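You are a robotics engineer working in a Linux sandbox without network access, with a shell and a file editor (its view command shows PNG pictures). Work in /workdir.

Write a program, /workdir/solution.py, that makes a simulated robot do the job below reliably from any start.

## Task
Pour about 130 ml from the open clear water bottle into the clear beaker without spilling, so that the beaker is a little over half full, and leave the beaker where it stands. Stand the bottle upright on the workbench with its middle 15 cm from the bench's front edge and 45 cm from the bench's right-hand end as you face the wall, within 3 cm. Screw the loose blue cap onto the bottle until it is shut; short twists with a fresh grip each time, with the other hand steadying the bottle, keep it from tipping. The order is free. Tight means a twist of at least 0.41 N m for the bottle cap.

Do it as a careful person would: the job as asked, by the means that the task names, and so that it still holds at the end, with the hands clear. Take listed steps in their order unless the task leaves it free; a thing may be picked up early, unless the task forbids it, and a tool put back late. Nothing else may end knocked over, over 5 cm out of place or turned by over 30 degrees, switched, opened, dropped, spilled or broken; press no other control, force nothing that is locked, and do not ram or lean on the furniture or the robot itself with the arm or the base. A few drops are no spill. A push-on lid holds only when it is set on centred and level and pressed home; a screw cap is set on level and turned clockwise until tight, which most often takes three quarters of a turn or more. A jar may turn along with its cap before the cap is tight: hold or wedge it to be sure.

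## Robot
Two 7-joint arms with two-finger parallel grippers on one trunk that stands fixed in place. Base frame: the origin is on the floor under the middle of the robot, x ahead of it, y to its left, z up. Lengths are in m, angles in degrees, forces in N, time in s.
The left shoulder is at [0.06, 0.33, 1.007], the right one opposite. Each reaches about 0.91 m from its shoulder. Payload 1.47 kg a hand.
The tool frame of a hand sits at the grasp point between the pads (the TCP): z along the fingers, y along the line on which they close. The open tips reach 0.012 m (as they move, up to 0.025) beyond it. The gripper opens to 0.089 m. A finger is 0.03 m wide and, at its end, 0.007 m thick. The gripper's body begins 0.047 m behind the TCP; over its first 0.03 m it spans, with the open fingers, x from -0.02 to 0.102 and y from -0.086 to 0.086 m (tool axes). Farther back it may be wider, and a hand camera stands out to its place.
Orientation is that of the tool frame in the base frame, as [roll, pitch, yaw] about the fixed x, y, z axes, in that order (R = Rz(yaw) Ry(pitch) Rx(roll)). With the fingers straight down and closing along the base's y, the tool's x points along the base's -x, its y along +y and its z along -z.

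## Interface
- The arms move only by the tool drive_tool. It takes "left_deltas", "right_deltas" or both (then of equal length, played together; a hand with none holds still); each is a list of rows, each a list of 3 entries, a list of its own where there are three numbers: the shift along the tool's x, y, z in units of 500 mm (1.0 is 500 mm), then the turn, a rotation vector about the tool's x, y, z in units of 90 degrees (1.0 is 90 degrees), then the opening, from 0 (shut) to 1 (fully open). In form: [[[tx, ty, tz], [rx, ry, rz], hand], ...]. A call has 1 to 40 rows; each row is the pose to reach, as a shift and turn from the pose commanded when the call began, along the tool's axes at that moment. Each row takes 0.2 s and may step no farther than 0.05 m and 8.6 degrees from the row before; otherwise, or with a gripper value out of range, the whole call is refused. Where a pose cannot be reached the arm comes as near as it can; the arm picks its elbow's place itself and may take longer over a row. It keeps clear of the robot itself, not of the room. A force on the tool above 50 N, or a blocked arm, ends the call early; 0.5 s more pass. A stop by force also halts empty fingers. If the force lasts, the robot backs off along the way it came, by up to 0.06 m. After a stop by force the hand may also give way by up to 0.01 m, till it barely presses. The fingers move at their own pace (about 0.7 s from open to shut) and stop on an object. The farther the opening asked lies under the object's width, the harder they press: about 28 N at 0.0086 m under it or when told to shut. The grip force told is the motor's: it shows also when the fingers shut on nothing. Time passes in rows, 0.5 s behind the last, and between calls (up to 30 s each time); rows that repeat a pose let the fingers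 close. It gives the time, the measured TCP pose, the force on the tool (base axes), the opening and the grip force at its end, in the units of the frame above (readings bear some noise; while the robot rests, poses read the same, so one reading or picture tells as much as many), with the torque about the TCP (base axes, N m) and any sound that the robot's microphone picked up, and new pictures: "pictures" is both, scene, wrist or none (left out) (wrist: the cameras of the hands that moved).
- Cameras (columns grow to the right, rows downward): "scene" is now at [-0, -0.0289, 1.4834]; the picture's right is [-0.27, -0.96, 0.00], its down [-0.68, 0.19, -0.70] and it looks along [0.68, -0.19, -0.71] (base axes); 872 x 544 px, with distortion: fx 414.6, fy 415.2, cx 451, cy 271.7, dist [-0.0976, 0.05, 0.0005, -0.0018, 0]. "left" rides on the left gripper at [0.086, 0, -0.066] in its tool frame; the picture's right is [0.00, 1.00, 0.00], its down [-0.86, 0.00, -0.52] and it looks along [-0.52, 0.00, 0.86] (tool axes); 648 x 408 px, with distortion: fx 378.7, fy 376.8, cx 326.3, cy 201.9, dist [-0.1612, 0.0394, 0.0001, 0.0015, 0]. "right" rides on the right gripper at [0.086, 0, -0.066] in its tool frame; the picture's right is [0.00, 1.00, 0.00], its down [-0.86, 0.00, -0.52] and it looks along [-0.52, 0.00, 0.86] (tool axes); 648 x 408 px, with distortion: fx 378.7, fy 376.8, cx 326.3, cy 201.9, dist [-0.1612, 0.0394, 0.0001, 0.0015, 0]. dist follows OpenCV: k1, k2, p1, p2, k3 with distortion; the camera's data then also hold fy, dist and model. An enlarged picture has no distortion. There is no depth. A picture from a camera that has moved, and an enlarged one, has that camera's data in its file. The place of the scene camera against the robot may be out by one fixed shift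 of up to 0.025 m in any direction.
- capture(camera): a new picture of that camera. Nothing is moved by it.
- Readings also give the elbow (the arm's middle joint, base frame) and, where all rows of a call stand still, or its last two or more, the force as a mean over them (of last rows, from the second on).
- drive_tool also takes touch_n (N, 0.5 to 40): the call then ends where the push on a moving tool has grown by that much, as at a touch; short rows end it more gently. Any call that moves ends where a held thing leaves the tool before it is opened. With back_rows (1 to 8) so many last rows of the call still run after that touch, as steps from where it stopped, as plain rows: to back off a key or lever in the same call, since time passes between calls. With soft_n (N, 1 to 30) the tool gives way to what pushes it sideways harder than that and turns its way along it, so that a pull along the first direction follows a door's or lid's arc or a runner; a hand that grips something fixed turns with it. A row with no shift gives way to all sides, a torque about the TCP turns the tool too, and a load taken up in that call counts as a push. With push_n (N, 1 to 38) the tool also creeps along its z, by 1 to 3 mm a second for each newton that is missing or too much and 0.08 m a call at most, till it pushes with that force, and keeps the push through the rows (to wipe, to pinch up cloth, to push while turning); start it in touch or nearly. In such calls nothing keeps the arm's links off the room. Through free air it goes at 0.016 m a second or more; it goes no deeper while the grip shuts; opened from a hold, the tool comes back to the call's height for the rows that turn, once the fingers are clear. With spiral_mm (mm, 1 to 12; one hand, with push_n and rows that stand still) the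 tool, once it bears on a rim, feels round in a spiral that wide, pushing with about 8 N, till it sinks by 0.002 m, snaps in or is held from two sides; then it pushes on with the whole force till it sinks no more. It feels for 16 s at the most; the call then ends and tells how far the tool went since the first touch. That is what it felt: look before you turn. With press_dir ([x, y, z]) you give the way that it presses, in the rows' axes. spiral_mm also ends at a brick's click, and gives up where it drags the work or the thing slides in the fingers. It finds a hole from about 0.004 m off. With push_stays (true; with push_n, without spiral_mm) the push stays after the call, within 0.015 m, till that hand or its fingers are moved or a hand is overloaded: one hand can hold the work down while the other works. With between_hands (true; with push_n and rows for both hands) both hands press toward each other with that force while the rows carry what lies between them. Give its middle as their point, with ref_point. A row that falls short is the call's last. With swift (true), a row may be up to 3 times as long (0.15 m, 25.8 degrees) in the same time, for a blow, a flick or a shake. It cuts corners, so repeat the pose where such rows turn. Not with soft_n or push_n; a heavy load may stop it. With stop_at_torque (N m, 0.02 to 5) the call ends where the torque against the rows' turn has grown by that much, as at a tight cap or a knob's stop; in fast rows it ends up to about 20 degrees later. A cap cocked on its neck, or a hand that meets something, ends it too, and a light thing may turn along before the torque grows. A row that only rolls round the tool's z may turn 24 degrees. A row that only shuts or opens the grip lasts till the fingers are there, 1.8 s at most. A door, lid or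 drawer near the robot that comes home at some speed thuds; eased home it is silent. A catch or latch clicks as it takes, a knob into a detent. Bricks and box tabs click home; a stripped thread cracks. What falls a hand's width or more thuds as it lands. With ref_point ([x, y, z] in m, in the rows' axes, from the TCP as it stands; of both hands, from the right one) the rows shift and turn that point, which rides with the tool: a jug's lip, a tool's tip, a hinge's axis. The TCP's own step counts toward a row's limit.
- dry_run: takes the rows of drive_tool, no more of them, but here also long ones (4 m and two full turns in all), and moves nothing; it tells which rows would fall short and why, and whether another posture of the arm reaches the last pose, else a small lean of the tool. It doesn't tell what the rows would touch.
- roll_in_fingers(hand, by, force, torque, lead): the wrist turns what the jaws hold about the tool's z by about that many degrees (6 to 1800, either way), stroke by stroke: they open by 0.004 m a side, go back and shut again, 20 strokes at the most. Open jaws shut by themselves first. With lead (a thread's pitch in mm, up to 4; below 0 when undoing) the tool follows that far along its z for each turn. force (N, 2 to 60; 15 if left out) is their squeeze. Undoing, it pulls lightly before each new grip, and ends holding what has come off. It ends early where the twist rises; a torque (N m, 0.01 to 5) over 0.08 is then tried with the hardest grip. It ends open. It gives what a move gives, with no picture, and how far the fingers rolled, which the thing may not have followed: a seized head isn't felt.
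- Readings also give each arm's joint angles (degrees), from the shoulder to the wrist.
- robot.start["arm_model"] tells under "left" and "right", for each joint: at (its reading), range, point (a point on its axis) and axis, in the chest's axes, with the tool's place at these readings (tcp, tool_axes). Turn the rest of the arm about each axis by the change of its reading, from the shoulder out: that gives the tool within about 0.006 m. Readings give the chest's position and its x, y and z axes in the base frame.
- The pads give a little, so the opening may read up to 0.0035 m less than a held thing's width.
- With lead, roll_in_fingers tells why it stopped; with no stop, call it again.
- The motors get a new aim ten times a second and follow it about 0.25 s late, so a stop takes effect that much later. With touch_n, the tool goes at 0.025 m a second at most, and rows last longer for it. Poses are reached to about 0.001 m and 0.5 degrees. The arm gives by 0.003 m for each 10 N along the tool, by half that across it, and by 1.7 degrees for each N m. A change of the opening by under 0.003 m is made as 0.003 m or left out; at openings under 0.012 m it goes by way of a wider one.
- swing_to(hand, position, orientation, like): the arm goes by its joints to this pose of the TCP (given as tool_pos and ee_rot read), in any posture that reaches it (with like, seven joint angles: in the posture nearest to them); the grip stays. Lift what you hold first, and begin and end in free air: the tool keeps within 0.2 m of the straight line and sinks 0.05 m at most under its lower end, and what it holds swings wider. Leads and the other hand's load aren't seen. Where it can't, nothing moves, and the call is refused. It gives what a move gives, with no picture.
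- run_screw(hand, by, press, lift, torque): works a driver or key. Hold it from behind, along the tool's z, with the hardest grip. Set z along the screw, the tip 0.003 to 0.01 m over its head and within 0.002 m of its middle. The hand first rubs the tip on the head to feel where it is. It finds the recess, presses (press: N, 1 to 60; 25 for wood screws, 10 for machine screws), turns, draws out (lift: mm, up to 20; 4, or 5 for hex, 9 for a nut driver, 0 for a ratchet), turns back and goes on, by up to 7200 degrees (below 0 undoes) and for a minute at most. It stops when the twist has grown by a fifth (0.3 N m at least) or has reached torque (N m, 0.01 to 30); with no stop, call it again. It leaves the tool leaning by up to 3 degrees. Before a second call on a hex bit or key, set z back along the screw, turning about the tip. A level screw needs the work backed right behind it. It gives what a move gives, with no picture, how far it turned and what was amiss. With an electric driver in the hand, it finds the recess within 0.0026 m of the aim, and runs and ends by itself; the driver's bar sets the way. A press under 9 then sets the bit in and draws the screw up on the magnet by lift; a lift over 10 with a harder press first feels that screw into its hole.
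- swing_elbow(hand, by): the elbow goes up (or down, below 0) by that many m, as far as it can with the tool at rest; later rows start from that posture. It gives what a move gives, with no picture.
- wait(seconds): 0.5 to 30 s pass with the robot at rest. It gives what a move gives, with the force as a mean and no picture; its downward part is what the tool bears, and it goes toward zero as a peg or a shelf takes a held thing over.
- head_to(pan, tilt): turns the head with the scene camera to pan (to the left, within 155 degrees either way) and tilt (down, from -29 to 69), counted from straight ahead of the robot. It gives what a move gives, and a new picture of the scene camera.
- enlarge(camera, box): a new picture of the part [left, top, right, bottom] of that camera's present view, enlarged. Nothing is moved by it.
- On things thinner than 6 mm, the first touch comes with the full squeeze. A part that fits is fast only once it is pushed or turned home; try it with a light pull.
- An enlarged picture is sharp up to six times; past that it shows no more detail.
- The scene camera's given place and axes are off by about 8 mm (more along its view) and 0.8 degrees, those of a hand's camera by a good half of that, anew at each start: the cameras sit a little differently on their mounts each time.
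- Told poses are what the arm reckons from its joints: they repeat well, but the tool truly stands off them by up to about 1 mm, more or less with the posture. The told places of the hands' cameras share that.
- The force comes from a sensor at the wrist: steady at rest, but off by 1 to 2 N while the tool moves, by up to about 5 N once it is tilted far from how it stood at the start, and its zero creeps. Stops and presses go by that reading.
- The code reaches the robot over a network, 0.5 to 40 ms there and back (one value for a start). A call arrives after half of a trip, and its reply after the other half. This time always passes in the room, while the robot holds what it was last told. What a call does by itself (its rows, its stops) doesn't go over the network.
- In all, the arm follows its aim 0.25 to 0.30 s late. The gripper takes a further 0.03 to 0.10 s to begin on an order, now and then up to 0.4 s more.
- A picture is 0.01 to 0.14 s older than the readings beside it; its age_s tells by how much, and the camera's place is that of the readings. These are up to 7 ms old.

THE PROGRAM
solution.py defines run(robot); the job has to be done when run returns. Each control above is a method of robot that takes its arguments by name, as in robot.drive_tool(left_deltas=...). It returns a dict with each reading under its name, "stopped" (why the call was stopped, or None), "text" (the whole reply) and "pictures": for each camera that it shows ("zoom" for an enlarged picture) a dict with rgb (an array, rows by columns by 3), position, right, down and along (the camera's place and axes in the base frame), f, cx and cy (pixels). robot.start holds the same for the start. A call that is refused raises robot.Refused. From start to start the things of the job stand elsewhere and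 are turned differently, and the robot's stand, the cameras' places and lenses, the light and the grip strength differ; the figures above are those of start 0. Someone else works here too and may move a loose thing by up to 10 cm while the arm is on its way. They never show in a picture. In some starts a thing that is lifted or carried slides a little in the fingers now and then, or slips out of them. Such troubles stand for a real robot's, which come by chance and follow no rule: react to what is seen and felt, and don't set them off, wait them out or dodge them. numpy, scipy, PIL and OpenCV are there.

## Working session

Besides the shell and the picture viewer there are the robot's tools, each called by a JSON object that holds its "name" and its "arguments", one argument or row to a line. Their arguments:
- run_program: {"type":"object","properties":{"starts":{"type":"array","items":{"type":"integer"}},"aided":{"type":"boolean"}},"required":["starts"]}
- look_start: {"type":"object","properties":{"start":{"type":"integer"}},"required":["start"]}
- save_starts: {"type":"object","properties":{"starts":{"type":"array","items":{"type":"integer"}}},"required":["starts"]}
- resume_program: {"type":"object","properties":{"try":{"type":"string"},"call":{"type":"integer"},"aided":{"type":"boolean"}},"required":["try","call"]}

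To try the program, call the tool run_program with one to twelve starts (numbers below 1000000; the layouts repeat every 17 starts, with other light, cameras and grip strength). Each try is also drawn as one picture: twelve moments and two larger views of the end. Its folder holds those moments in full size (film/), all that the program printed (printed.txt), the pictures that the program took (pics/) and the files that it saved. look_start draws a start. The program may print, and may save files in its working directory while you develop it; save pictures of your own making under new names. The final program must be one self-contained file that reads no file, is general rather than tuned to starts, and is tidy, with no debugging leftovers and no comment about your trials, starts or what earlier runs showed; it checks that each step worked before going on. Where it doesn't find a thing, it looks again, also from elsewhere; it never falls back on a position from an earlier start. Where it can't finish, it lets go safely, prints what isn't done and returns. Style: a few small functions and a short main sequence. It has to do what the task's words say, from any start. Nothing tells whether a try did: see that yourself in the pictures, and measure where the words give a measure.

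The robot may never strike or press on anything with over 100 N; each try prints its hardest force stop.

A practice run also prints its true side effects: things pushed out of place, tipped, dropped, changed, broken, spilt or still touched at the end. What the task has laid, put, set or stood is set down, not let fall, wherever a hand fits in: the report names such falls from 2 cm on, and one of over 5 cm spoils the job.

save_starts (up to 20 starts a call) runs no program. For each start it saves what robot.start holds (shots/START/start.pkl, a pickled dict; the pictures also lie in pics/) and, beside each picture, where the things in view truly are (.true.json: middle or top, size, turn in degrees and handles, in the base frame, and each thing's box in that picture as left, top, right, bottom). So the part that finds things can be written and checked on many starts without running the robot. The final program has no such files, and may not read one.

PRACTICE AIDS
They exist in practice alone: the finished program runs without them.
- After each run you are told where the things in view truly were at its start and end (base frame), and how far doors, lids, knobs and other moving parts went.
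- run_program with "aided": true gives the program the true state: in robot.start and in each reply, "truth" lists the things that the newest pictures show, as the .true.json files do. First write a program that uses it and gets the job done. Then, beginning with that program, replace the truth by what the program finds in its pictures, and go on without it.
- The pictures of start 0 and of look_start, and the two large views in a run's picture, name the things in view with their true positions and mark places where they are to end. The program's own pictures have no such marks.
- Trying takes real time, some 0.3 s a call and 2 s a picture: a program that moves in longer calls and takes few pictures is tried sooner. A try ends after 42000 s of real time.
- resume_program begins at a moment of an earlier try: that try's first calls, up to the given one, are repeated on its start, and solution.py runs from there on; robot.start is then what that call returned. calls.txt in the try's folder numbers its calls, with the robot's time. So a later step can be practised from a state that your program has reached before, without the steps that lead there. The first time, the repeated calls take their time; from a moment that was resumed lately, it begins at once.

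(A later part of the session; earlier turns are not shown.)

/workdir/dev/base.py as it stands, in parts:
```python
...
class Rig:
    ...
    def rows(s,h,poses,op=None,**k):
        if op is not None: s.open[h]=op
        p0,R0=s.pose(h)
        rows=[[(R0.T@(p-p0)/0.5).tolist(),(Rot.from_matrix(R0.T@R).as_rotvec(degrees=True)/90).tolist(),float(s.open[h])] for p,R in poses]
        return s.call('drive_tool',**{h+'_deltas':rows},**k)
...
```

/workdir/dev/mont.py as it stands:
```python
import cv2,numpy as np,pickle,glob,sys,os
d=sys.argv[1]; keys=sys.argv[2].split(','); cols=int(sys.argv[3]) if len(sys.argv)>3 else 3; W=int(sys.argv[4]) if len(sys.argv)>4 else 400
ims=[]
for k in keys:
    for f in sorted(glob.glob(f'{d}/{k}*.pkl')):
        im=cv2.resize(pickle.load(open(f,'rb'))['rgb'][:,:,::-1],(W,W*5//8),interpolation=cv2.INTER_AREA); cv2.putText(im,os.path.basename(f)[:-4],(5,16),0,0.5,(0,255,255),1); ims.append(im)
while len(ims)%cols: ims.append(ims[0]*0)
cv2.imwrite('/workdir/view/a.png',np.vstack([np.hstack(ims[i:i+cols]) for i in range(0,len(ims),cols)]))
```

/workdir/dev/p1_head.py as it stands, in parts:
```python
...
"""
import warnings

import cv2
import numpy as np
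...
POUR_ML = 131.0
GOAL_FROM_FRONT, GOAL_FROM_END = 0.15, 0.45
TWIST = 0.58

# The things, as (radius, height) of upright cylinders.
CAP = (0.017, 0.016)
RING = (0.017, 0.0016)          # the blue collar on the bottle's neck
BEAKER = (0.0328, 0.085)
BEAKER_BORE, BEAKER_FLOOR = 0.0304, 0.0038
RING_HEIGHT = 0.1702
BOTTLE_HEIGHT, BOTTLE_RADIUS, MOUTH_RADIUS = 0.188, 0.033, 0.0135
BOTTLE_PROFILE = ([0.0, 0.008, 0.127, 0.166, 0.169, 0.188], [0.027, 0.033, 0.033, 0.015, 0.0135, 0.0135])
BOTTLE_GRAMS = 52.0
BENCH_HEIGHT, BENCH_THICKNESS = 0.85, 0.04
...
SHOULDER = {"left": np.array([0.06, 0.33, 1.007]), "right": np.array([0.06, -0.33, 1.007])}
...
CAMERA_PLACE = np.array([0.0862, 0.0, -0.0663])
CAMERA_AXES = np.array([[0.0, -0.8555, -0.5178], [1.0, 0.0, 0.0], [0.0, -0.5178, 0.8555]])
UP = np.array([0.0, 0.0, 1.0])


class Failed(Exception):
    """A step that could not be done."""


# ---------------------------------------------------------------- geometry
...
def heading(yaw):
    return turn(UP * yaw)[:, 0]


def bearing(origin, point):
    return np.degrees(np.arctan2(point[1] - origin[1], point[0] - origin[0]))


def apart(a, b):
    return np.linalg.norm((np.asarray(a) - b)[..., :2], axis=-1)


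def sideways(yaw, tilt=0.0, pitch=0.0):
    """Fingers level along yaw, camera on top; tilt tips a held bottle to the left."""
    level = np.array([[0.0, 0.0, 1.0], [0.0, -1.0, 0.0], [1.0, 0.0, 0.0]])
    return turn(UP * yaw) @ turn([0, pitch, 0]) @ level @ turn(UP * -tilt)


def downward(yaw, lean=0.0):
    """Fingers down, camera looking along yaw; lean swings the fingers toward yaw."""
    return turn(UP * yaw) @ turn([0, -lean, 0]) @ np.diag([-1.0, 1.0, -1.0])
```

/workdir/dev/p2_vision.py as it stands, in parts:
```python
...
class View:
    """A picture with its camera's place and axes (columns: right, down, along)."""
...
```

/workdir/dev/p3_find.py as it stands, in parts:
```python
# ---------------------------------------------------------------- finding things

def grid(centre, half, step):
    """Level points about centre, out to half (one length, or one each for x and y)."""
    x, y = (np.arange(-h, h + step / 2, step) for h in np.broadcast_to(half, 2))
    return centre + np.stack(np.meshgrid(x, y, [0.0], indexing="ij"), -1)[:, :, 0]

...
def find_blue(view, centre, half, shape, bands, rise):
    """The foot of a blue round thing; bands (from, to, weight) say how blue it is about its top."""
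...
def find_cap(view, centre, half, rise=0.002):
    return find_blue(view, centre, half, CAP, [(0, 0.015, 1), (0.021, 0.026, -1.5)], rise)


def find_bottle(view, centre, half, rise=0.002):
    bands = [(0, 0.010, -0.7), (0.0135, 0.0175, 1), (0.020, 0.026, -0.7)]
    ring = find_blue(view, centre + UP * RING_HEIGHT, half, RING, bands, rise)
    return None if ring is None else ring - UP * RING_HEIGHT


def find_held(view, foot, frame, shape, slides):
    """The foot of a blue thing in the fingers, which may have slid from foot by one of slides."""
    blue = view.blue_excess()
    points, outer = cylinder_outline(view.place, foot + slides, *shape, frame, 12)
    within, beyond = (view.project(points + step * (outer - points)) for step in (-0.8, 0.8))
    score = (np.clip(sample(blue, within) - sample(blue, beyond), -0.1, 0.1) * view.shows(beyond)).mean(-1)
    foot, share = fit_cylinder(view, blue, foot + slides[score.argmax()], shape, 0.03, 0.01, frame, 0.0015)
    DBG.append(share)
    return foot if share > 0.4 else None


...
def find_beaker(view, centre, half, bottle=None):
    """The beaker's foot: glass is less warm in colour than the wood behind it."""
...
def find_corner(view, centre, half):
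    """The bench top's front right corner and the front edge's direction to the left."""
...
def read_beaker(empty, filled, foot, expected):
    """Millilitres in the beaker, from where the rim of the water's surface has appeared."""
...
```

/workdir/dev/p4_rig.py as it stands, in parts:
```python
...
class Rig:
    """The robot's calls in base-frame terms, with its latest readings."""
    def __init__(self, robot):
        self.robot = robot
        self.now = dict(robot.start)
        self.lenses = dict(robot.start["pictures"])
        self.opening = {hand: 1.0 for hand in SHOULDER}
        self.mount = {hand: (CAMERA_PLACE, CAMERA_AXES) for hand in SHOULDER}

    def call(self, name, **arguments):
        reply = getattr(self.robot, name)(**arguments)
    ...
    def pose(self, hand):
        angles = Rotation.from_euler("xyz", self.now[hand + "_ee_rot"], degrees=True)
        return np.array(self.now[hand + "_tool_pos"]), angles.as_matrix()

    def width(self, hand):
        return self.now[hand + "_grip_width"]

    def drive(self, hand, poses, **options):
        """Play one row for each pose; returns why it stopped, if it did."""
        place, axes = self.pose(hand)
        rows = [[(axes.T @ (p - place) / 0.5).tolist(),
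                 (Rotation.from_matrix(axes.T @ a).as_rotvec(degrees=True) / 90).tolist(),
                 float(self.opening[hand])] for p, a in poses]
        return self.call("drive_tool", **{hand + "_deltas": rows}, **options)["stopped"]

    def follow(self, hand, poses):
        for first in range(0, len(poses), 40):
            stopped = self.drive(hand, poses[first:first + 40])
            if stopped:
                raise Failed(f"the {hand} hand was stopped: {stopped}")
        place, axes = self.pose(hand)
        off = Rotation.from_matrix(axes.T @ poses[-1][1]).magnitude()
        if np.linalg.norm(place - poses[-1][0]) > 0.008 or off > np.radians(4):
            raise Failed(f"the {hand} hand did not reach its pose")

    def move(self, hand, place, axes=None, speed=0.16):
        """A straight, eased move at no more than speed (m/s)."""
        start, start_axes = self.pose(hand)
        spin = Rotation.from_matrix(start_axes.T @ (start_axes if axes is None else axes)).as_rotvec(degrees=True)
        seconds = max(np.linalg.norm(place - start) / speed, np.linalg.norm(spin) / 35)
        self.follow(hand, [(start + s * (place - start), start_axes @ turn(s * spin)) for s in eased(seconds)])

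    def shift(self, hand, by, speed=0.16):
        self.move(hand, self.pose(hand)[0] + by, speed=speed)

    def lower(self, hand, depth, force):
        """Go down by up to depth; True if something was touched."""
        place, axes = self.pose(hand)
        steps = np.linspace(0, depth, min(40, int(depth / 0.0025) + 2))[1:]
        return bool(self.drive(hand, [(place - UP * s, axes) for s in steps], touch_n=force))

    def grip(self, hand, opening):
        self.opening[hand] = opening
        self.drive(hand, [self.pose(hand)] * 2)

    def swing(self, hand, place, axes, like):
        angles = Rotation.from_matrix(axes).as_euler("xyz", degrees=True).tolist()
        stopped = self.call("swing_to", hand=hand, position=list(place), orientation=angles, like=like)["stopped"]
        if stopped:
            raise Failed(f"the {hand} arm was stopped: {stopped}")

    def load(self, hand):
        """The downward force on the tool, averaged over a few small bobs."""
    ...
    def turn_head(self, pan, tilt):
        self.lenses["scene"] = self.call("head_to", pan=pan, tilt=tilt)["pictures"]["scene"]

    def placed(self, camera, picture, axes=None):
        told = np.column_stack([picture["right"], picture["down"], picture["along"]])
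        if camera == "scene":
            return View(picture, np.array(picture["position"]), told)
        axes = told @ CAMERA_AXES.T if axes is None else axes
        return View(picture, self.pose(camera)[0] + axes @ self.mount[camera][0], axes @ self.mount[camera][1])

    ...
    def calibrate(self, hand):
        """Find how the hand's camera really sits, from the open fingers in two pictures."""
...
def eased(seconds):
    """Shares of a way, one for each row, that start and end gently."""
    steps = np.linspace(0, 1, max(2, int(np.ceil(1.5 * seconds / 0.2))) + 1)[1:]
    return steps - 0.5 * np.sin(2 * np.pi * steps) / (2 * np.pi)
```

```bash
cd /workdir/dev; python3 - <<'E'
s=open('p1_head.py').read()
s=s.replace('''UP = np.array([0.0, 0.0, 1.0])
''','''UP = np.array([0.0, 0.0, 1.0])
REST = {"left": np.array([0.42, 0.42, 1.20]), "right": np.array([0.48, -0.15, 1.14])}
POSTURE = {"left": [0, 10, 0, 90, 0, 80, 100], "right": [30, 10, 5, 135, -150, 55, 150]}

# Heights of the tool over a thing's foot.
HIGH_GRIP, LOW_GRIP, CAP_GRIP = 0.112, 0.075, 0.026
''')
open('p1_head.py','w').write(s)
s=open('p4_rig.py').read()
s=s.replace('''        self.mount = {hand: (CAMERA_PLACE, CAMERA_AXES) for hand in SHOULDER}
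''','''        self.mount = {hand: (CAMERA_PLACE, CAMERA_AXES) for hand in SHOULDER}
        self.head_error = np.zeros(3)
''')
s=s.replace('View(picture, np.array(picture["position"]), told)','View(picture, picture["position"] - self.head_error, told)')
a=s.index('    def drive(self'); b=s.index('    def follow')
s=s[:a]+'''    def rows(self, hand, poses):
        place, axes = self.pose(hand)
        return {hand + "_deltas": [[(axes.T @ (p - place) / 0.5).tolist(),
                                    (Rotation.from_matrix(axes.T @ a).as_rotvec(degrees=True) / 90).tolist(),
                                    float(self.opening[hand])] for p, a in poses]}

    def reaches(self, hand, *poses):
        return "fall short" not in self.robot.dry_run(**self.rows(hand, poses))["text"]

    def drive(self, hand, poses, **options):
        """Play one row for each pose; returns why it stopped, if it did."""
        return self.call("drive_tool", **self.rows(hand, poses), **options)["stopped"]

'''+s[b:]
a=s.index('    def lower(self'); b=s.index('    def grip')
s=s[:a]+'''    def lower(self, hand, depth, force):
        """Go down by up to depth, until something bears the hand; False if nothing does."""
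        place, axes = self.pose(hand)
        bottom = place - UP * depth
        for _ in range(3):
            start = self.pose(hand)[0]
            count = int(np.clip((start[2] - bottom[2]) / 0.003, 2, 39))
            if not self.drive(hand, [(p, axes) for p in np.linspace(start, bottom, count + 1)[1:]], touch_n=force):
                return False
            if start[2] - self.pose(hand)[0][2] < 0.002:
                break
        return True

'''+s[b:]
s=s.replace('''    def swing(self, hand, place, axes, like):
        angles = Rotation.from_matrix(axes).as_euler("xyz", degrees=True).tolist()
        stopped = self.call("swing_to", hand=hand, position=list(place), orientation=angles, like=like)["stopped"]
        if stopped:
            raise Failed(f"the {hand} arm was stopped: {stopped}")
''','''    def swing(self, hand, axes):
        """Go by the joints to the hand's resting place, or near it, in the arm's working posture."""
        angles = Rotation.from_matrix(axes).as_euler("xyz", degrees=True).tolist()
        for aside in ([0, 0, 0], [0.04, -0.06, 0.03], [0.04, 0.06, 0.03], [-0.02, -0.12, 0.06]):
            with suppress(self.robot.Refused):
                place = (REST[hand] + aside).tolist()
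                if not self.call("swing_to", hand=hand, position=place, orientation=angles, like=POSTURE[hand])["stopped"]:
                    return
        raise Failed(f"the {hand} arm found no way to its working posture")
''')
open('p4_rig.py','w').write(s)
s=open('p1_head.py').read().replace("import warnings\n","import warnings\nfrom contextlib import suppress\n")
open('p1_head.py','w').write(s)
E
cat > p5_job.py <<'E'


# ---------------------------------------------------------------- looking round

class Job:
    """What is known of the bench and the things on it (their feet), and how far the work has come."""

    def __init__(self):
        self.corner = self.along = None
        self.bottle = self.beaker = self.cap = None
        self.ring = None            # the held bottle's collar, in the right tool's frame
        self.holding = set()
        self.tare = self.poured = 0.0
        self.capped = False

    def place(self, from_front, from_end):
        return self.corner + from_front * np.cross(self.along, UP) + from_end * self.along


def first_found(findings, name):
    found = next((finding for finding in findings if finding is not None), None)
    if found is None:
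        raise Failed(f"the {name} was not found")
    return found


def rest(rig, hand):
    """Straight up, then to the hand's resting place."""
    rig.shift(hand, UP * max(0.002, BENCH_HEIGHT + 0.25 - rig.pose(hand)[0][2]))
    rig.move(hand, REST[hand], downward(-60) if hand == "left" else sideways(-5))


def search(rig, job, find, name):
    """Look over the front of the bench with the head, then with the left hand from two sides."""
    def findings():
        for vantage in (None, (0.45, -50), (0.75, -70)):
            if vantage:
                rig.move("left", job.place(-0.05, vantage[0] + 0.1) + UP * 0.33, downward(vantage[1], 20))
            for from_end in (0.2, 0.55):
                centre = job.place(0.17, from_end)
                view = rig.view("left" if vantage else "scene", centre + UP * 0.09, np.array([0.17, 0.23, 0.1]))
                yield find(view, centre, (0.18, 0.22))

    try:
        return first_found(findings(), name) * [1, 1, 0] + UP * job.corner[2]
    finally:
        if apart(rig.pose("left")[0], REST["left"]) > 0.02:
            rest(rig, "left")


def search_bottle(rig, job):
    return search(rig, job, lambda *where: find_bottle(*where, 0.006, job.capped), "bottle")


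def search_beaker(rig, job):
    return search(rig, job, lambda *where: find_beaker(*where, job.bottle), "beaker")


def search_cap(rig, job):
    return search(rig, job, lambda *where: find_cap(*where, 0.006), "cap")


def survey(rig, job):
    """Clear the head's view, calibrate the hand cameras, and find the bench and the things."""
    def from_head():
        for pan, tilt in ((-8, 42), (-25, 50), (10, 35)):
            rig.turn_head(pan, tilt)
            yield find_corner(rig.view("scene"), np.array([0.7, -0.15, BENCH_HEIGHT]), (0.4, 0.6))

    def from_hand():
        for offset, yaw in (([-0.08, 0.12, 0.30], -45), ([-0.12, 0.04, 0.33], -25), ([-0.1, 0.2, 0.33], -60)):
            rig.move("right", rough + offset, downward(yaw))
            rig.calibrate("right")
            yield find_corner(rig.view("right"), rough + [0.1, 0.1, 0], (0.25, 0.3))

    rig.swing("left", downward(-60))
    rig.move("right", np.array([0.38, -0.48, 1.15]), downward(-70))
    for hand in SHOULDER:
        rig.calibrate(hand)
    job.corner, job.along = rough, _ = first_found(from_head(), "bench's corner")
    job.bottle = search_bottle(rig, job)
    job.beaker, job.cap = search_beaker(rig, job), search_cap(rig, job)
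    job.corner, job.along = first_found(from_hand(), "bench's corner")
    rig.head_error = rough - job.corner
    for foot in (job.bottle, job.beaker, job.cap):
        foot -= rig.head_error
    rig.swing("right", sideways(-5))


# ---------------------------------------------------------------- handling the bottle

def easy_yaw(foot):
    return bearing(SHOULDER["right"], foot) - 25


def pouring_grip(rig):
    """The lowest grip from which the right camera still sees the bottle's collar."""
    return RING_HEIGHT - rig.mount["right"][0][0] + 0.010


def room(job, foot, yaw, height):
    """The gap between the beaker and the right hand on its way to a grip at that height."""
    ahead, aside = (job.beaker - foot) @ heading(yaw), abs((job.beaker - foot) @ heading(yaw + 90))
    parts = [(-0.045, 0.052)] + ([(-0.03, 0.088), (0.015, 0.056)] if height < HIGH_GRIP else [])
    return min(np.hypot(max(ahead - front, 0), max(aside - side, 0)) for front, side in parts) - BEAKER[0]


def approach_yaw(rig, job, height):
    """The most comfortable way to the bottle that passes the beaker; None if there is none."""
    yaws = easy_yaw(job.bottle) + np.array([0, -6, 6, -12, 12, -18, -24, -30])
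    return next((yaw for yaw in yaws if room(job, job.bottle, yaw, height) > 0.012
                 and rig.reaches("right", (job.bottle + UP * height, sideways(yaw)))), None)


def look_at_bottle(rig, job, yaw, back, height):
    """Look again from a stand-off; True if the bottle and the beaker are about where they were."""
    rig.move("right", job.bottle - back * heading(yaw) + UP * height, sideways(yaw))
    view, before = rig.view("right"), np.array([job.bottle, job.beaker])
    bottle = find_bottle(view, job.bottle, 0.12, 0.003, job.capped)
    if bottle is None:
        rest(rig, "right")
        job.bottle = search_bottle(rig, job)
        return False
    job.bottle = bottle * [1, 1, 0] + UP * job.corner[2]
    beaker = find_beaker(view, job.beaker, 0.12, job.bottle)
    job.beaker = job.beaker if beaker is None else beaker
    return apart([job.bottle, job.beaker], before).max() < 0.02


def close_on_bottle(rig, job):
    rig.grip("right", 0.0)
    if not 0.054 < rig.width("right") < 0.069:
        rig.grip("right", 1.0)
        raise Failed("the bottle was not between the fingers")
    job.holding.add("bottle")


def take_bottle(rig, job):
    """Grip the standing bottle from the side; high up if the beaker is too near for a lower grip."""
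    for _ in range(5):
        if not look_at_bottle(rig, job, easy_yaw(job.bottle), 0.13, 0.23):
            continue
        job.tare = rig.load("right")
        ways = ((approach_yaw(rig, job, height), height) for height in (pouring_grip(rig), HIGH_GRIP))
        yaw, height = next((way for way in ways if way[0] is not None), (None, None))
        if yaw is None:
            raise Failed("the right hand has no way to the bottle")
        if look_at_bottle(rig, job, yaw, 0.065, 0.148):
            rig.move("right", job.bottle + UP * height, speed=0.1)
            close_on_bottle(rig, job)
            job.ring = np.array([RING_HEIGHT - height, 0.0, 0.0])
            return
    raise Failed("the bottle did not stay in one place")


def regrip(rig, job, height):
    """Move the fingers up or down the standing bottle."""
    job.holding.discard("bottle")
    rig.grip("right", 1.0)
    rig.move("right", job.bottle + UP * height, speed=0.06)
    close_on_bottle(rig, job)
    job.ring = np.array([RING_HEIGHT - height, 0.0, 0.0])


def check_hold(rig, job):
    """See where the bottle's collar now sits in the right hand."""
    place, axes = rig.pose("right")
    slides = np.mgrid[-0.035:0.006:0.001, 0:1, -0.016:0.017:0.002].reshape(3, -1).T @ axes.T
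    for _ in range(2):
        ring = find_held(rig.view("right"), place + axes @ job.ring, axes[:, [1, 2, 0]], RING, slides)
        if ring is not None:
            job.ring = axes.T @ (ring - place) * [1, 0, 1]
            return
    raise Failed("the bottle's collar is not to be seen in the hand")


def carry(rig, job, foot, yaw, lift):
    """Bring the held bottle upright to lift over foot, higher on the way if the beaker is near."""
    def holding(spot, height):
        return spot + UP * (height + RING_HEIGHT) - sideways(yaw) @ job.ring

    start = rig.pose("right")[0] * [1, 1, 0] + UP * job.corner[2]
    near = min(room(job, spot, yaw, 0.0) for spot in np.linspace(start, foot, 20)) < 0.03
    height = max(lift, BEAKER[1] + 0.035 if near else 0.0)
    rig.shift("right", UP * max(0.002, holding(start, height)[2] - rig.pose("right")[0][2]), 0.1)
    rig.move("right", holding(foot, height), sideways(yaw), 0.12)
    if height > lift:
        rig.move("right", holding(foot, lift + 0.01), speed=0.1)


def set_down(rig, job):
    if not rig.lower("right", rig.pose("right")[0][2] - job.corner[2] + job.ring[0] - RING_HEIGHT + 0.008, 4):
        raise Failed("the bottle did not meet the bench")
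    place, axes = rig.pose("right")
    job.bottle = (place + axes @ job.ring) * [1, 1, 0] + UP * job.corner[2]


def release_bottle(rig, job):
    """Open, and back away to where the hand's camera sees the bottle."""
    job.holding.discard("bottle")
    rig.grip("right", 1.0)
    rig.shift("right", UP * 0.05 - 0.065 * rig.pose("right")[1][:, 2], 0.08)


def work_spot(job):
    """A free place near the bench's front edge that the left hand reaches from above."""
    spots = [job.place(0.055, (np.array([0, y, 0]) - job.corner) @ job.along) for y in (0.2, 0.26, 0.14)]
    others = [job.beaker] if "cap" in job.holding else [job.beaker, job.cap]
    return max(spots, key=lambda spot: min(0.08, apart(others, spot).min()))


# ---------------------------------------------------------------- pouring

def kept_ml(tilt):
    """What the bottle keeps at a tilt: all that lies lower than its lip."""
    z = np.arange(0.0025, BOTTLE_HEIGHT, 0.001)
    radius = np.interp(z, *BOTTLE_PROFILE) - 0.0005
    level = np.clip(((BOTTLE_HEIGHT - z) / np.tan(np.radians(tilt)) - radius[-1]) / radius, -1, 1)
    return 1000 * np.sum(radius ** 2 * (np.arccos(-level) + level * np.sqrt(1 - level ** 2)))


def tilt_for(kept):
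    tilts = np.arange(100.0, 45.0, -0.5)
    return np.interp(kept, [kept_ml(tilt) for tilt in tilts], tilts)


def pouring_pose(job, yaw, tilt):
    """The lip over the beaker, as low as the beaker's rim and the bench allow."""
    axes = sideways(yaw, tilt)
    z = np.linspace(0, BOTTLE_HEIGHT, 95)
    underside = (job.ring + np.stack([z - RING_HEIGHT, -np.interp(z, *BOTTLE_PROFILE), 0 * z], 1)) @ axes.T
    lip = underside[-1]
    over_rim = apart(underside, lip) < BEAKER[0] - LIP_SHORT + 0.005
    lowest = min(underside[:, 2].min(), (axes @ [-0.01, -0.086, 0])[2])
    height = max(BEAKER[1] + 0.007 - underside[over_rim, 2].min(), 0.012 - lowest)
    return job.beaker - LIP_SHORT * heading(yaw + 90) - lip * [1, 1, 0] + UP * height, axes


def tip(rig, job, yaw, tilts):
    """Tip the bottle about its lip, one row for each tilt, and follow the lip if the bottle slides."""
    for part in np.array_split(tilts, np.ceil(len(tilts) / 7)):
        place, axes = rig.pose("right")
        off = place - pouring_pose(job, yaw, np.degrees(np.arccos(axes[2, 0])))[0]
        poses = [pouring_pose(job, yaw, tilt) for tilt in part]
        rig.follow("right", [(p + off * max(0, 0.7 - 0.3 * row), a) for row, (p, a) in enumerate(poses)])
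        check_hold(rig, job)


def watch_beaker(rig, job, yaw):
    """Place the left camera across from the bottle's mouth, and find the beaker from there."""
    def watching(distance, elevation):
        axes = downward(yaw - 50, 59 - elevation)
        eye = job.beaker + UP * 0.045 - distance * (axes @ CAMERA_AXES)[:, 2]
        return eye - axes @ CAMERA_PLACE, axes

    for _ in range(4):
        poses = (watching(*way) for way in ((0.30, 42), (0.33, 38), (0.37, 33), (0.42, 28), (0.48, 24)))
        rig.move("left", *first_found((pose for pose in poses if rig.reaches("left", pose)), "way to the beaker"))
        view = beaker_view(rig, job)
        seen = find_beaker(view, job.beaker, 0.025)
        if seen is not None:
            job.beaker = seen
            return
        seen = find_beaker(rig.view("left"), job.beaker, 0.13)
        job.beaker = search_beaker(rig, job) if seen is None else seen
    raise Failed("the beaker did not stay in one place")


def beaker_view(rig, job):
    return rig.view("left", job.beaker + UP * 0.045, np.array([0.045, 0.045, 0.05]))


def weigh_water(rig, job):
    return (rig.load("right") - job.tare) / 9.81 * 1000 - BOTTLE_GRAMS


def pour_stages(rig, job, yaw, water, tilt):
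    """Pour most of the amount, read the level, and pour the rest by that; False if it can't be read."""
    before, seen = beaker_view(rig, job), None
    for aim in (0.65 * POUR_ML, POUR_ML, POUR_ML):
        if job.poured < aim - 5:
            start, tilt = tilt, max(tilt + 0.3, tilt_for(water - aim + job.poured))
            tip(rig, job, yaw, np.append(np.linspace(start, tilt, int((tilt - start) / 0.6) + 3)[1:], [tilt] * 12))
            seen = read_beaker(before, beaker_view(rig, job), job.beaker, aim)
            L('stage',aim,tilt,seen,water)
            job.poured, water = aim if seen is None else seen, kept_ml(tilt)
    return seen is not None


def pour(rig, job):
    if "bottle" not in job.holding:
        take_bottle(rig, job)
    if RING_HEIGHT - job.ring[0] > pouring_grip(rig) + 0.008:
        carry(rig, job, work_spot(job), easy_yaw(work_spot(job)), 0.025)
        set_down(rig, job)
        regrip(rig, job, pouring_grip(rig))
    rig.shift("right", UP * 0.025, 0.05)
    water, poured = weigh_water(rig, job), job.poured
    check_hold(rig, job)
    yaw = easy_yaw(job.beaker - [0, 0.1, 0])
    carry(rig, job, job.beaker - 0.13 * heading(yaw + 90), yaw, 0.12)
    watch_beaker(rig, job, yaw)
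    check_hold(rig, job)
    ready = tilt_for(water) - 6
    place, axes = pouring_pose(job, yaw, ready - 15)
    rig.move("right", place + UP * 0.03, axes, 0.08)
    check_hold(rig, job)
    rig.move("right", *pouring_pose(job, yaw, ready), 0.05)
    check_hold(rig, job)
    confirmed = pour_stages(rig, job, yaw, water, ready)
    right_bottle(rig, job)
    L('weighed',water,water-weigh_water(rig, job))
    if not confirmed:
        job.poured = poured + water - weigh_water(rig, job)
    rest(rig, "left")
    if job.poured < POUR_ML - 12:
        raise Failed(f"only about {job.poured:.0f} ml are in the beaker")


def right_bottle(rig, job):
    """Stop the flow over the beaker, then bring the bottle upright beside it."""
    axes = rig.pose("right")[1]
    yaw, tilt = bearing([0, 0], axes[:, 2]), np.degrees(np.arccos(np.clip(axes[2, 0], -1, 1)))
    if tilt > 50:
        rig.follow("right", [pouring_pose(job, yaw, tilt - 20 * share) for share in eased(0.9)])
    beside = job.beaker - 0.13 * heading(yaw + 90)
    rig.move("right", beside + UP * (0.12 + RING_HEIGHT - job.ring[0]), sideways(yaw), 0.1)
E
python3 - <<'E'
s=open('/workdir/dev/p1_head.py').read()
s=s.replace("TWIST = 0.58\n","TWIST = 0.58\nLIP_SHORT = 0.005               # how far short of the beaker's middle the lip pours\n")
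open('/workdir/dev/p1_head.py','w').write(s)
s=open('/workdir/dev/p3_find.py').read()
a=s.index('def find_bottle'); b=s.index('def find_held')
s=s[:a]+'''def find_bottle(view, centre, half, rise=0.002, capped=False):
    shape, bands = (CAPPED, DISC) if capped else (RING, HOOP)
    ring = find_blue(view, centre + UP * RING_HEIGHT, half, shape, bands, rise)
    return None if ring is None else ring - UP * RING_HEIGHT


'''+s[b:]
s=s.replace("CAP, [(0, 0.015, 1), (0.021, 0.026, -1.5)], rise)","CAP, DISC, rise)")
s=s.replace('''# ---------------------------------------------------------------- finding things
''','''# ---------------------------------------------------------------- finding things

DISC = [(0, 0.015, 1), (0.021, 0.026, -1.5)]
HOOP = [(0, 0.010, -0.7), (0.0135, 0.0175, 1), (0.020, 0.026, -0.7)]

''')
open('/workdir/dev/p3_find.py','w').write(s)
s=open('/workdir/dev/p1_head.py').read()
s=s.replace("BEAKER = (","CAPPED = (0.017, 0.0208)        # the collar and the shut cap over it\nBEAKER = (")
open('/workdir/dev/p1_head.py','w').write(s)
E
cat > hooks.py <<'E'


# ---- development hooks
import pickle,sys
np.set_printoptions(precision=4,suppress=True,linewidth=200)
LOG=[]; DBG=[]
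def L(*a):
    if not LOG: LOG.append(open('log.txt','w'))
    print(*a,file=LOG[0],flush=True)
def show(rig,tag,h):
    r=rig.now; L(tag,h,'t',r['time'],r[h+'_tool_pos'],'q',[round(x) for x in r[h+'_joint angles']],'F',r[h+'_ft_force'],'g',r[h+'_grip_width'],r['stopped'] or '')
_view=Rig.view; COUNT=[0]; JOB=[]
def view(self,camera,*a,**k):
    v=_view(self,camera,*a,**k); COUNT[0]+=1
    tag=getattr(self,'tag',None) or sys._getframe(1).f_code.co_name
    d=dict(v.__dict__); d['rgb']=v.rgb.astype(np.uint8); d['r']={k:x for k,x in self.now.items() if k not in('pictures','arm_model','text')}; d['args']=a; d['mount']=self.mount
    d['job']=dict(JOB[0].__dict__) if JOB else None
    pickle.dump(d,open(f'{COUNT[0]:03d}_{camera}_{tag}.pkl','wb')); return v
Rig.view=view
_ji=Job.__init__
def ji(self): _ji(self); JOB.append(self)
Job.__init__=ji
_call=Rig.call; NC=[0]
def call(self,name,**k):
    r=_call(self,name,**k)
    if r.get('stopped'): L('   STOP',name,r['time'],r['stopped'][:170])
    if r.get('sound') or 'heard' in r.get('text',''): L('   SOUND',r.get('sound'))
    return r
Rig.call=call
def _fmt(x):
    if isinstance(x,np.ndarray): return str(np.round(x*1000,1)) if x.ndim==1 else '..'
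    if isinstance(x,tuple): return '('+' '.join(_fmt(y) for y in x)+')'
    if isinstance(x,float): return '%.3f'%x
    return str(x)
def _wrap(n,hand):
    f=globals()[n]
    def g(*a,**k):
        try: r=f(*a,**k)
        except Exception as e: L(n,'RAISED',repr(e)[:200]); raise
        extra=''
        if n=='check_hold': extra=_fmt(a[1].ring)+' tilt %.1f'%np.degrees(np.arccos(np.clip(a[0].pose('right')[1][2,0],-1,1)))
        if n!='find_held':
            d=' '.join('%.2f'%x for x in sorted(DBG)[::-1][:2]); DBG.clear()
            if hand: w=a[0].now; extra+=' t%.1f %s q%s g%.4f'%(w['time'],_fmt(np.array(w[hand+'_tool_pos'])),[round(x) for x in w[hand+'_joint angles']],w[hand+'_grip_width'])
            L('#%d'%COUNT[0],n,_fmt(r),d,extra)
        return r
    globals()[n]=g
for n,h in dict(find_corner=0,find_bottle=0,find_beaker=0,find_cap=0,fit_mount=0,take_bottle='right',check_hold='right',carry='right',set_down='right',watch_beaker='left',weigh_water=0,regrip='right',take_cap='left',seat_cap='left',screw_cap='left',read_beaker=0,cap_in_hand='left').items():
    if n in globals(): _wrap(n,h)
E
cat > s_test.py <<'E'
def run(robot):
    rig, job = Rig(robot), Job()
    survey(rig, job); L('survey',job.corner,job.bottle,job.beaker,job.cap)
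    pour(rig, job)
    carry(rig, job, work_spot(job), easy_yaw(work_spot(job)), 0.025)
    set_down(rig, job)
    release_bottle(rig, job)
    rest(rig,'right')
    rig.tag='end'; rig.view('scene',job.beaker+UP*.04,0.06)
E
cat p1_head.py p2_vision.py p3_find.py p4_rig.py p5_job.py hooks.py s_test.py > ../solution.py; python3 -m pyflakes ../solution.py 2>&1 | head
```

```text
python3.13: No module named pyflakes
```

{"name": "run_program", "arguments": {
  "starts": [20,25],
  "aided": true
}}

```text
start 20: the program crashed; ended at 44 s after 30 calls; force stops 0; side effects: water bottle is still touched; picture: runs/008_start20/film.png
truly, at the start (base frame, m): water bottle middle [0.612, -0.022, 0.944], turned -17.0 degrees; beaker middle [0.608, -0.163, 0.893], turned -117.0 degrees; workbench middle [0.95, 0.6, 0.425], turned -90.0 degrees
truly, at the end (base frame, m): water bottle middle [0.609, -0.023, 0.951], turned -8.0 degrees; beaker middle [0.608, -0.163, 0.893], turned -117.0 degrees; workbench middle [0.95, 0.6, 0.425], turned -90.0 degrees; bottle cap middle [0.69, 0.18, 0.858], turned -90.0 degrees; solder wire middle [0.888, -0.052, 0.876]; iron cord middle [0.902, -0.032, 0.857]; solder spool middle [0.92, -0.055, 0.888], turned to -0.0 degrees (shut 0.0, open 360.0); brass tip cleaner middle [0.91, 0.04, 0.863], turned -90.0 degrees; solder reel stand middle [0.92, -0.055, 0.874], turned -90.0 degrees; soldering iron middle [0.979, 0.125, 0.891], turned 0.0 degrees; cell charger middle [0.93, -0.255, 0.868], turned -90.0 degrees
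truly, parts that move: solder spool turns from 0 (shut) to 360 (open) degrees: -0 at the start, -0 to -0 on the way, -0 at the end; right bay's plus spring slides from 0 (shut) to 2 (open) mm: -0 at the start, -0 to -0 on the way, -0 at the end
Traceback (most recent call last):
  File "solution.py", line 892, in run
    pour(rig, job)
    ~~~~^^^^^^^^^^
  File "solution.py", line 813, in pour
    carry(rig, job, job.beaker - 0.13 * heading(yaw + 90), yaw, 0.12)
    ~~~~~^^^^^^^^^^^^^^^^^^^^^^^^^^^^^^^^^^^^^^^^^^^^^^^^^^^^^^^^^^^^
  File "solution.py", line 877, in g
    try: r=f(*a,**k)
           ~^^^^^^^^
  File "solution.py", line 697, in carry
    rig.shift("right", UP * max(0.002, holding(start, height)[2] - rig.pose("right")[0][2]), 0.1)
    ~~~~~~~~~^^^^^^^^^^^^^^^^^^^^^^^^^^^^^^^^^^^^^^^^^^^^^^^^^^^^^^^^^^^^^^^^^^^^^^^^^^^^^^^^^^^^
  File "solution.py", line 437, in shift
    self.move(hand, self.pose(hand)[0] + by, speed=speed)
    ~~~~~~~~~^^^^^^^^^^^^^^^^^^^^^^^^^^^^^^^^^^^^^^^^^^^^
  File "solution.py", line 434, in move
    self.follow(hand, [(start + s * (place - start), start_axes @ turn(s * spin)) for s in eased(seconds)])
    ~~~~~~~~~~~^^^^^^^^^^^^^^^^^^^^^^^^^^^^^^^^^^^^^^^^^^^^^^^^^^^^^^^^^^^^^^^^^^^^^^^^^^^^^^^^^^^^^^^^^^^^
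  File "solution.py", line 423, in follow
    raise Failed(f"the {hand} hand was stopped: {stopped}")
<run_path>.Failed: the right hand was stopped: stopped in row 8 (right hand): the held thing left the tool; the commanded pose is now the measured one

start 25: the program ran to its end; ended at 131 s after 84 calls; force stops 0; side effects: none; picture: runs/008_start25/film.png
truly, at the start (base frame, m): water bottle middle [0.711, 0.081, 0.944], turned -55.0 degrees; beaker middle [0.597, 0.008, 0.893], turned -131.0 degrees; workbench middle [0.95, 0.7, 0.425], turned -90.0 degrees
truly, at the end (base frame, m): water bottle middle [0.606, 0.202, 0.944], turned -26.0 degrees; beaker middle [0.597, 0.008, 0.893], turned -131.0 degrees; workbench middle [0.95, 0.7, 0.425], turned -90.0 degrees
truly, parts that move: solder spool turns from 0 (shut) to 360 (open) degrees: -0 at the start, -0 to -0 on the way, -0 at the end; temperature dial turns from -100 (shut) to 100 (open) degrees: 0 at the start, 0 to 0 on the way, 0 at the end; station switch turns from -12 (shut) to 12 (open) degrees: -12 at the start, -12 to -12 on the way, -12 at the end
```

```bash
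cd /workdir; for s in 20 25; do cut -c1-200 runs/008_start$s/log.txt; echo; done; tail -8 runs/008_start20/calls.txt; python3 dev/mont.py runs/008_start25 '*beaker_view,*end' 3 480
```

```text
#0 fit_mount ([ 86.3   3.3 -66.7] .. 0.820)  
#0 fit_mount ([ 89.3   6.4 -73.2] .. 0.810)  
#1 find_corner ([ 544.9 -388.9  850. ] [-15.4 999.9   0. ])  
#2 find_bottle [592.2 -11.  861.3]  
#3 find_beaker [ 599.1 -156.3  850. ] 0.09 0.06 
#4 find_cap None  
#5 find_cap [677.4 194.9 850.7]  
#5 fit_mount ([ 89.3   6.4 -73.2] .. 0.810)  
#6 find_corner ([ 553.8 -390.9  850. ] [  -2.9 1000.     0. ])  
survey [ 0.5538 -0.3909  0.85  ] [ 0.6011 -0.013   0.85  ] [ 0.608  -0.1583  0.85  ] [0.6863 0.193  0.85  ]
#7 find_bottle [612.9 -21.6 848.4]  
#7 find_beaker None 0.04 0.03 
#8 find_bottle [613.4 -21.4 848.7]  
#8 find_beaker [ 606.  -161.6  850. ] 0.07 0.03 
#8 take_bottle None   t35.6 [613.6 -21.6 941.3] q[30, 22, 10, 126, -141, 66, 157] g0.0624
#8 weigh_water 277.596  
#9 check_hold None 0.69 [78.4 -0.   2.3] tilt 0.0 t42.3 [613.2 -22.1 966.3] q[30, 18, 10, 127, -140, 64, 156] g0.0624
   STOP drive_tool 44.4 stopped in row 8 (right hand): the held thing left the tool; the commanded pose is now the measured one
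carry RAISED Failed('the right hand was stopped: stopped in row 8 (right hand): the held thing left the tool; the commanded pose is now the measured one')

#0 fit_mount ([ 84.5   1.1 -65.8] .. 0.980)  
#0 fit_mount ([ 85.6   0.8 -63.6] .. 1.000)  
#1 find_corner ([ 563.2 -266.9  850. ] [  -4.2 1000.     0. ])  
#2 find_bottle [721.6 102.4 851.3]  
#3 find_beaker [606.7  28.8 850. ] 0.13 0.05 
#4 find_cap None  
#5 find_cap [707.  307.3 842.8]  
#5 fit_mount ([ 85.6   0.7 -63.6] .. 1.000)  
#6 find_corner ([ 552.6 -289.9  850. ] [  -3.5 1000.     0. ])  
survey [ 0.5526 -0.2899  0.85  ] [0.711  0.0794 0.85  ] [0.5961 0.0058 0.85  ] [0.6964 0.2844 0.85  ]
#7 find_bottle [710.3  80.7 851.7]  
#7 find_beaker None 0.04 0.03 
#8 find_bottle [712.9  80.9 850.3]  
#8 find_beaker None 0.02 0.02 
#8 take_bottle None   t38.1 [713.3  80.5 961.8] q[40, 52, 11, 75, -113, 74, 128] g0.0624
#8 carry None   t45.5 [605.8 201.9 997.7] q[39, 36, 15, 95, -139, 54, 142] g0.0624
   STOP drive_tool 48.9 stopped in row 14 (right hand): the force on the tool changed by as much as was asked; the commanded pose now lies on the row's line, as far along as the tool got
   STOP drive_tool 50.0 stopped in row 2 (right hand): the force on the tool changed by as much as was asked; the commanded pose now lies on the row's line, as far along as the tool got
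#8 set_down None   t50.0 [606.6 202.  961.4] q[40, 39, 15, 95, -141, 57, 145] g0.0624
#8 regrip None   t54.3 [606.4 202.3 944.6] q[40, 41, 15, 95, -142, 58, 146] g0.0619
#8 weigh_water 314.972  
#9 check_hold None 0.73 [75.3 -0.   1.4] tilt 0.0 t61.0 [606.  201.6 969.9] q[40, 38, 15, 96, -141, 56, 144] g0.0619
#9 carry None   t69.0 [ 591.8 -123.4 1075.1] q[24, -6, 8, 136, -136, 50, 148] g0.0619
#10 find_beaker [598.4   8.1 850. ] 0.14 0.05 
#10 watch_beaker None   t73.2 [ 520.2  100.7 1055.8] q[-2, -5, 24, 112, 12, 58, 146] g0.0889
#11 check_hold None 0.73 [75.3 -0.   1.8] tilt 0.0 t73.2 [ 591.7 -123.2 1075.4] q[24, -6, 8, 136, -136, 50, 148] g0.0619
#12 check_hold None 0.73 [75.3  0.   1.3] tilt 58.2 t76.7 [594.7 -82.8 970.3] q[28, 12, 11, 135, -136, 66, 98] g0.0624
#13 check_hold None 0.71 [75.4 -0.   1.2] tilt 73.2 t78.2 [594.5 -90.7 947.2] q[28, 15, 9, 136, -138, 69, 86] g0.0624
#15 check_hold None 0.69 [75.3  0.   1.4] tilt 77.1 t80.3 [594.7 -90.1 948.3] q[28, 14, 9, 136, -138, 68, 81] g0.0624
#16 check_hold None 0.69 [75.3  0.   1.4] tilt 80.5 t82.2 [595.7 -90.9 952.8] q[28, 14, 9, 136, -138, 68, 78] g0.0624
#17 check_hold None 0.69 [75.3  0.   1.4] tilt 83.9 t84.1 [594.2 -90.6 954.8] q[29, 13, 9, 136, -138, 68, 74] g0.0624
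#18 check_hold None 0.69 [75.3  0.   1.5] tilt 83.9 t86.0 [595.3 -90.9 955.5] q[29, 13, 9, 136, -138, 68, 74] g0.0624
#19 check_hold None 0.69 [75.3  0.   1.4] tilt 83.8 t87.8 [594.  -91.1 954.8] q[29, 13, 9, 136, -138, 67, 75] g0.0624
#20 read_beaker 58.650  
stage 85.15 83.82804438421569 58.650000000000006 314.97247706422013
#21 check_hold None 0.69 [75.3  0.   1.3] tilt 86.9 t90.0 [595.5 -90.4 958.5] q[29, 13, 8, 136, -137, 66, 71] g0.0624
#22 check_hold None 0.69 [75.3 -0.   1.4] tilt 88.0 t92.0 [594.6 -90.3 959.1] q[29, 13, 8, 136, -138, 67, 70] g0.0624
#23 check_hold None 0.69 [75.3  0.   1.4] tilt 87.9 t93.9 [594.7 -89.8 959.2] q[29, 13, 8, 136, -137, 67, 70] g0.0624
#24 read_beaker 129.500  
stage 131.0 87.7046938814487 129.5 229.82290706273463
#24 weigh_water 199.444  
weighed 314.97247706422013 115.52837240910628
#24 carry None   t117.8 [604.2 202.1 980.6] q[38, 38, 17, 96, -140, 56, 142] g0.0608
   STOP drive_tool 120.6 stopped in row 11 (right hand): the force on the tool changed by as much as was asked; the commanded pose now lies on the row's line, as far along as the tool got
   STOP drive_tool 121.8 stopped in row 3 (right hand): the force on the tool changed by as much as was asked; the commanded pose now lies on the row's line, as far along as the tool got
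#24 set_down None   t121.8 [605.  202.1 955.3] q[39, 40, 17, 96, -141, 58, 144] g0.0608

23 34.2 s drive_tool
24 35.6 s drive_tool
25 37.0 s drive_tool
26 38.7 s drive_tool
27 40.5 s drive_tool
28 42.3 s drive_tool
29 42.3 s capture
30 44.4 s drive_tool
```

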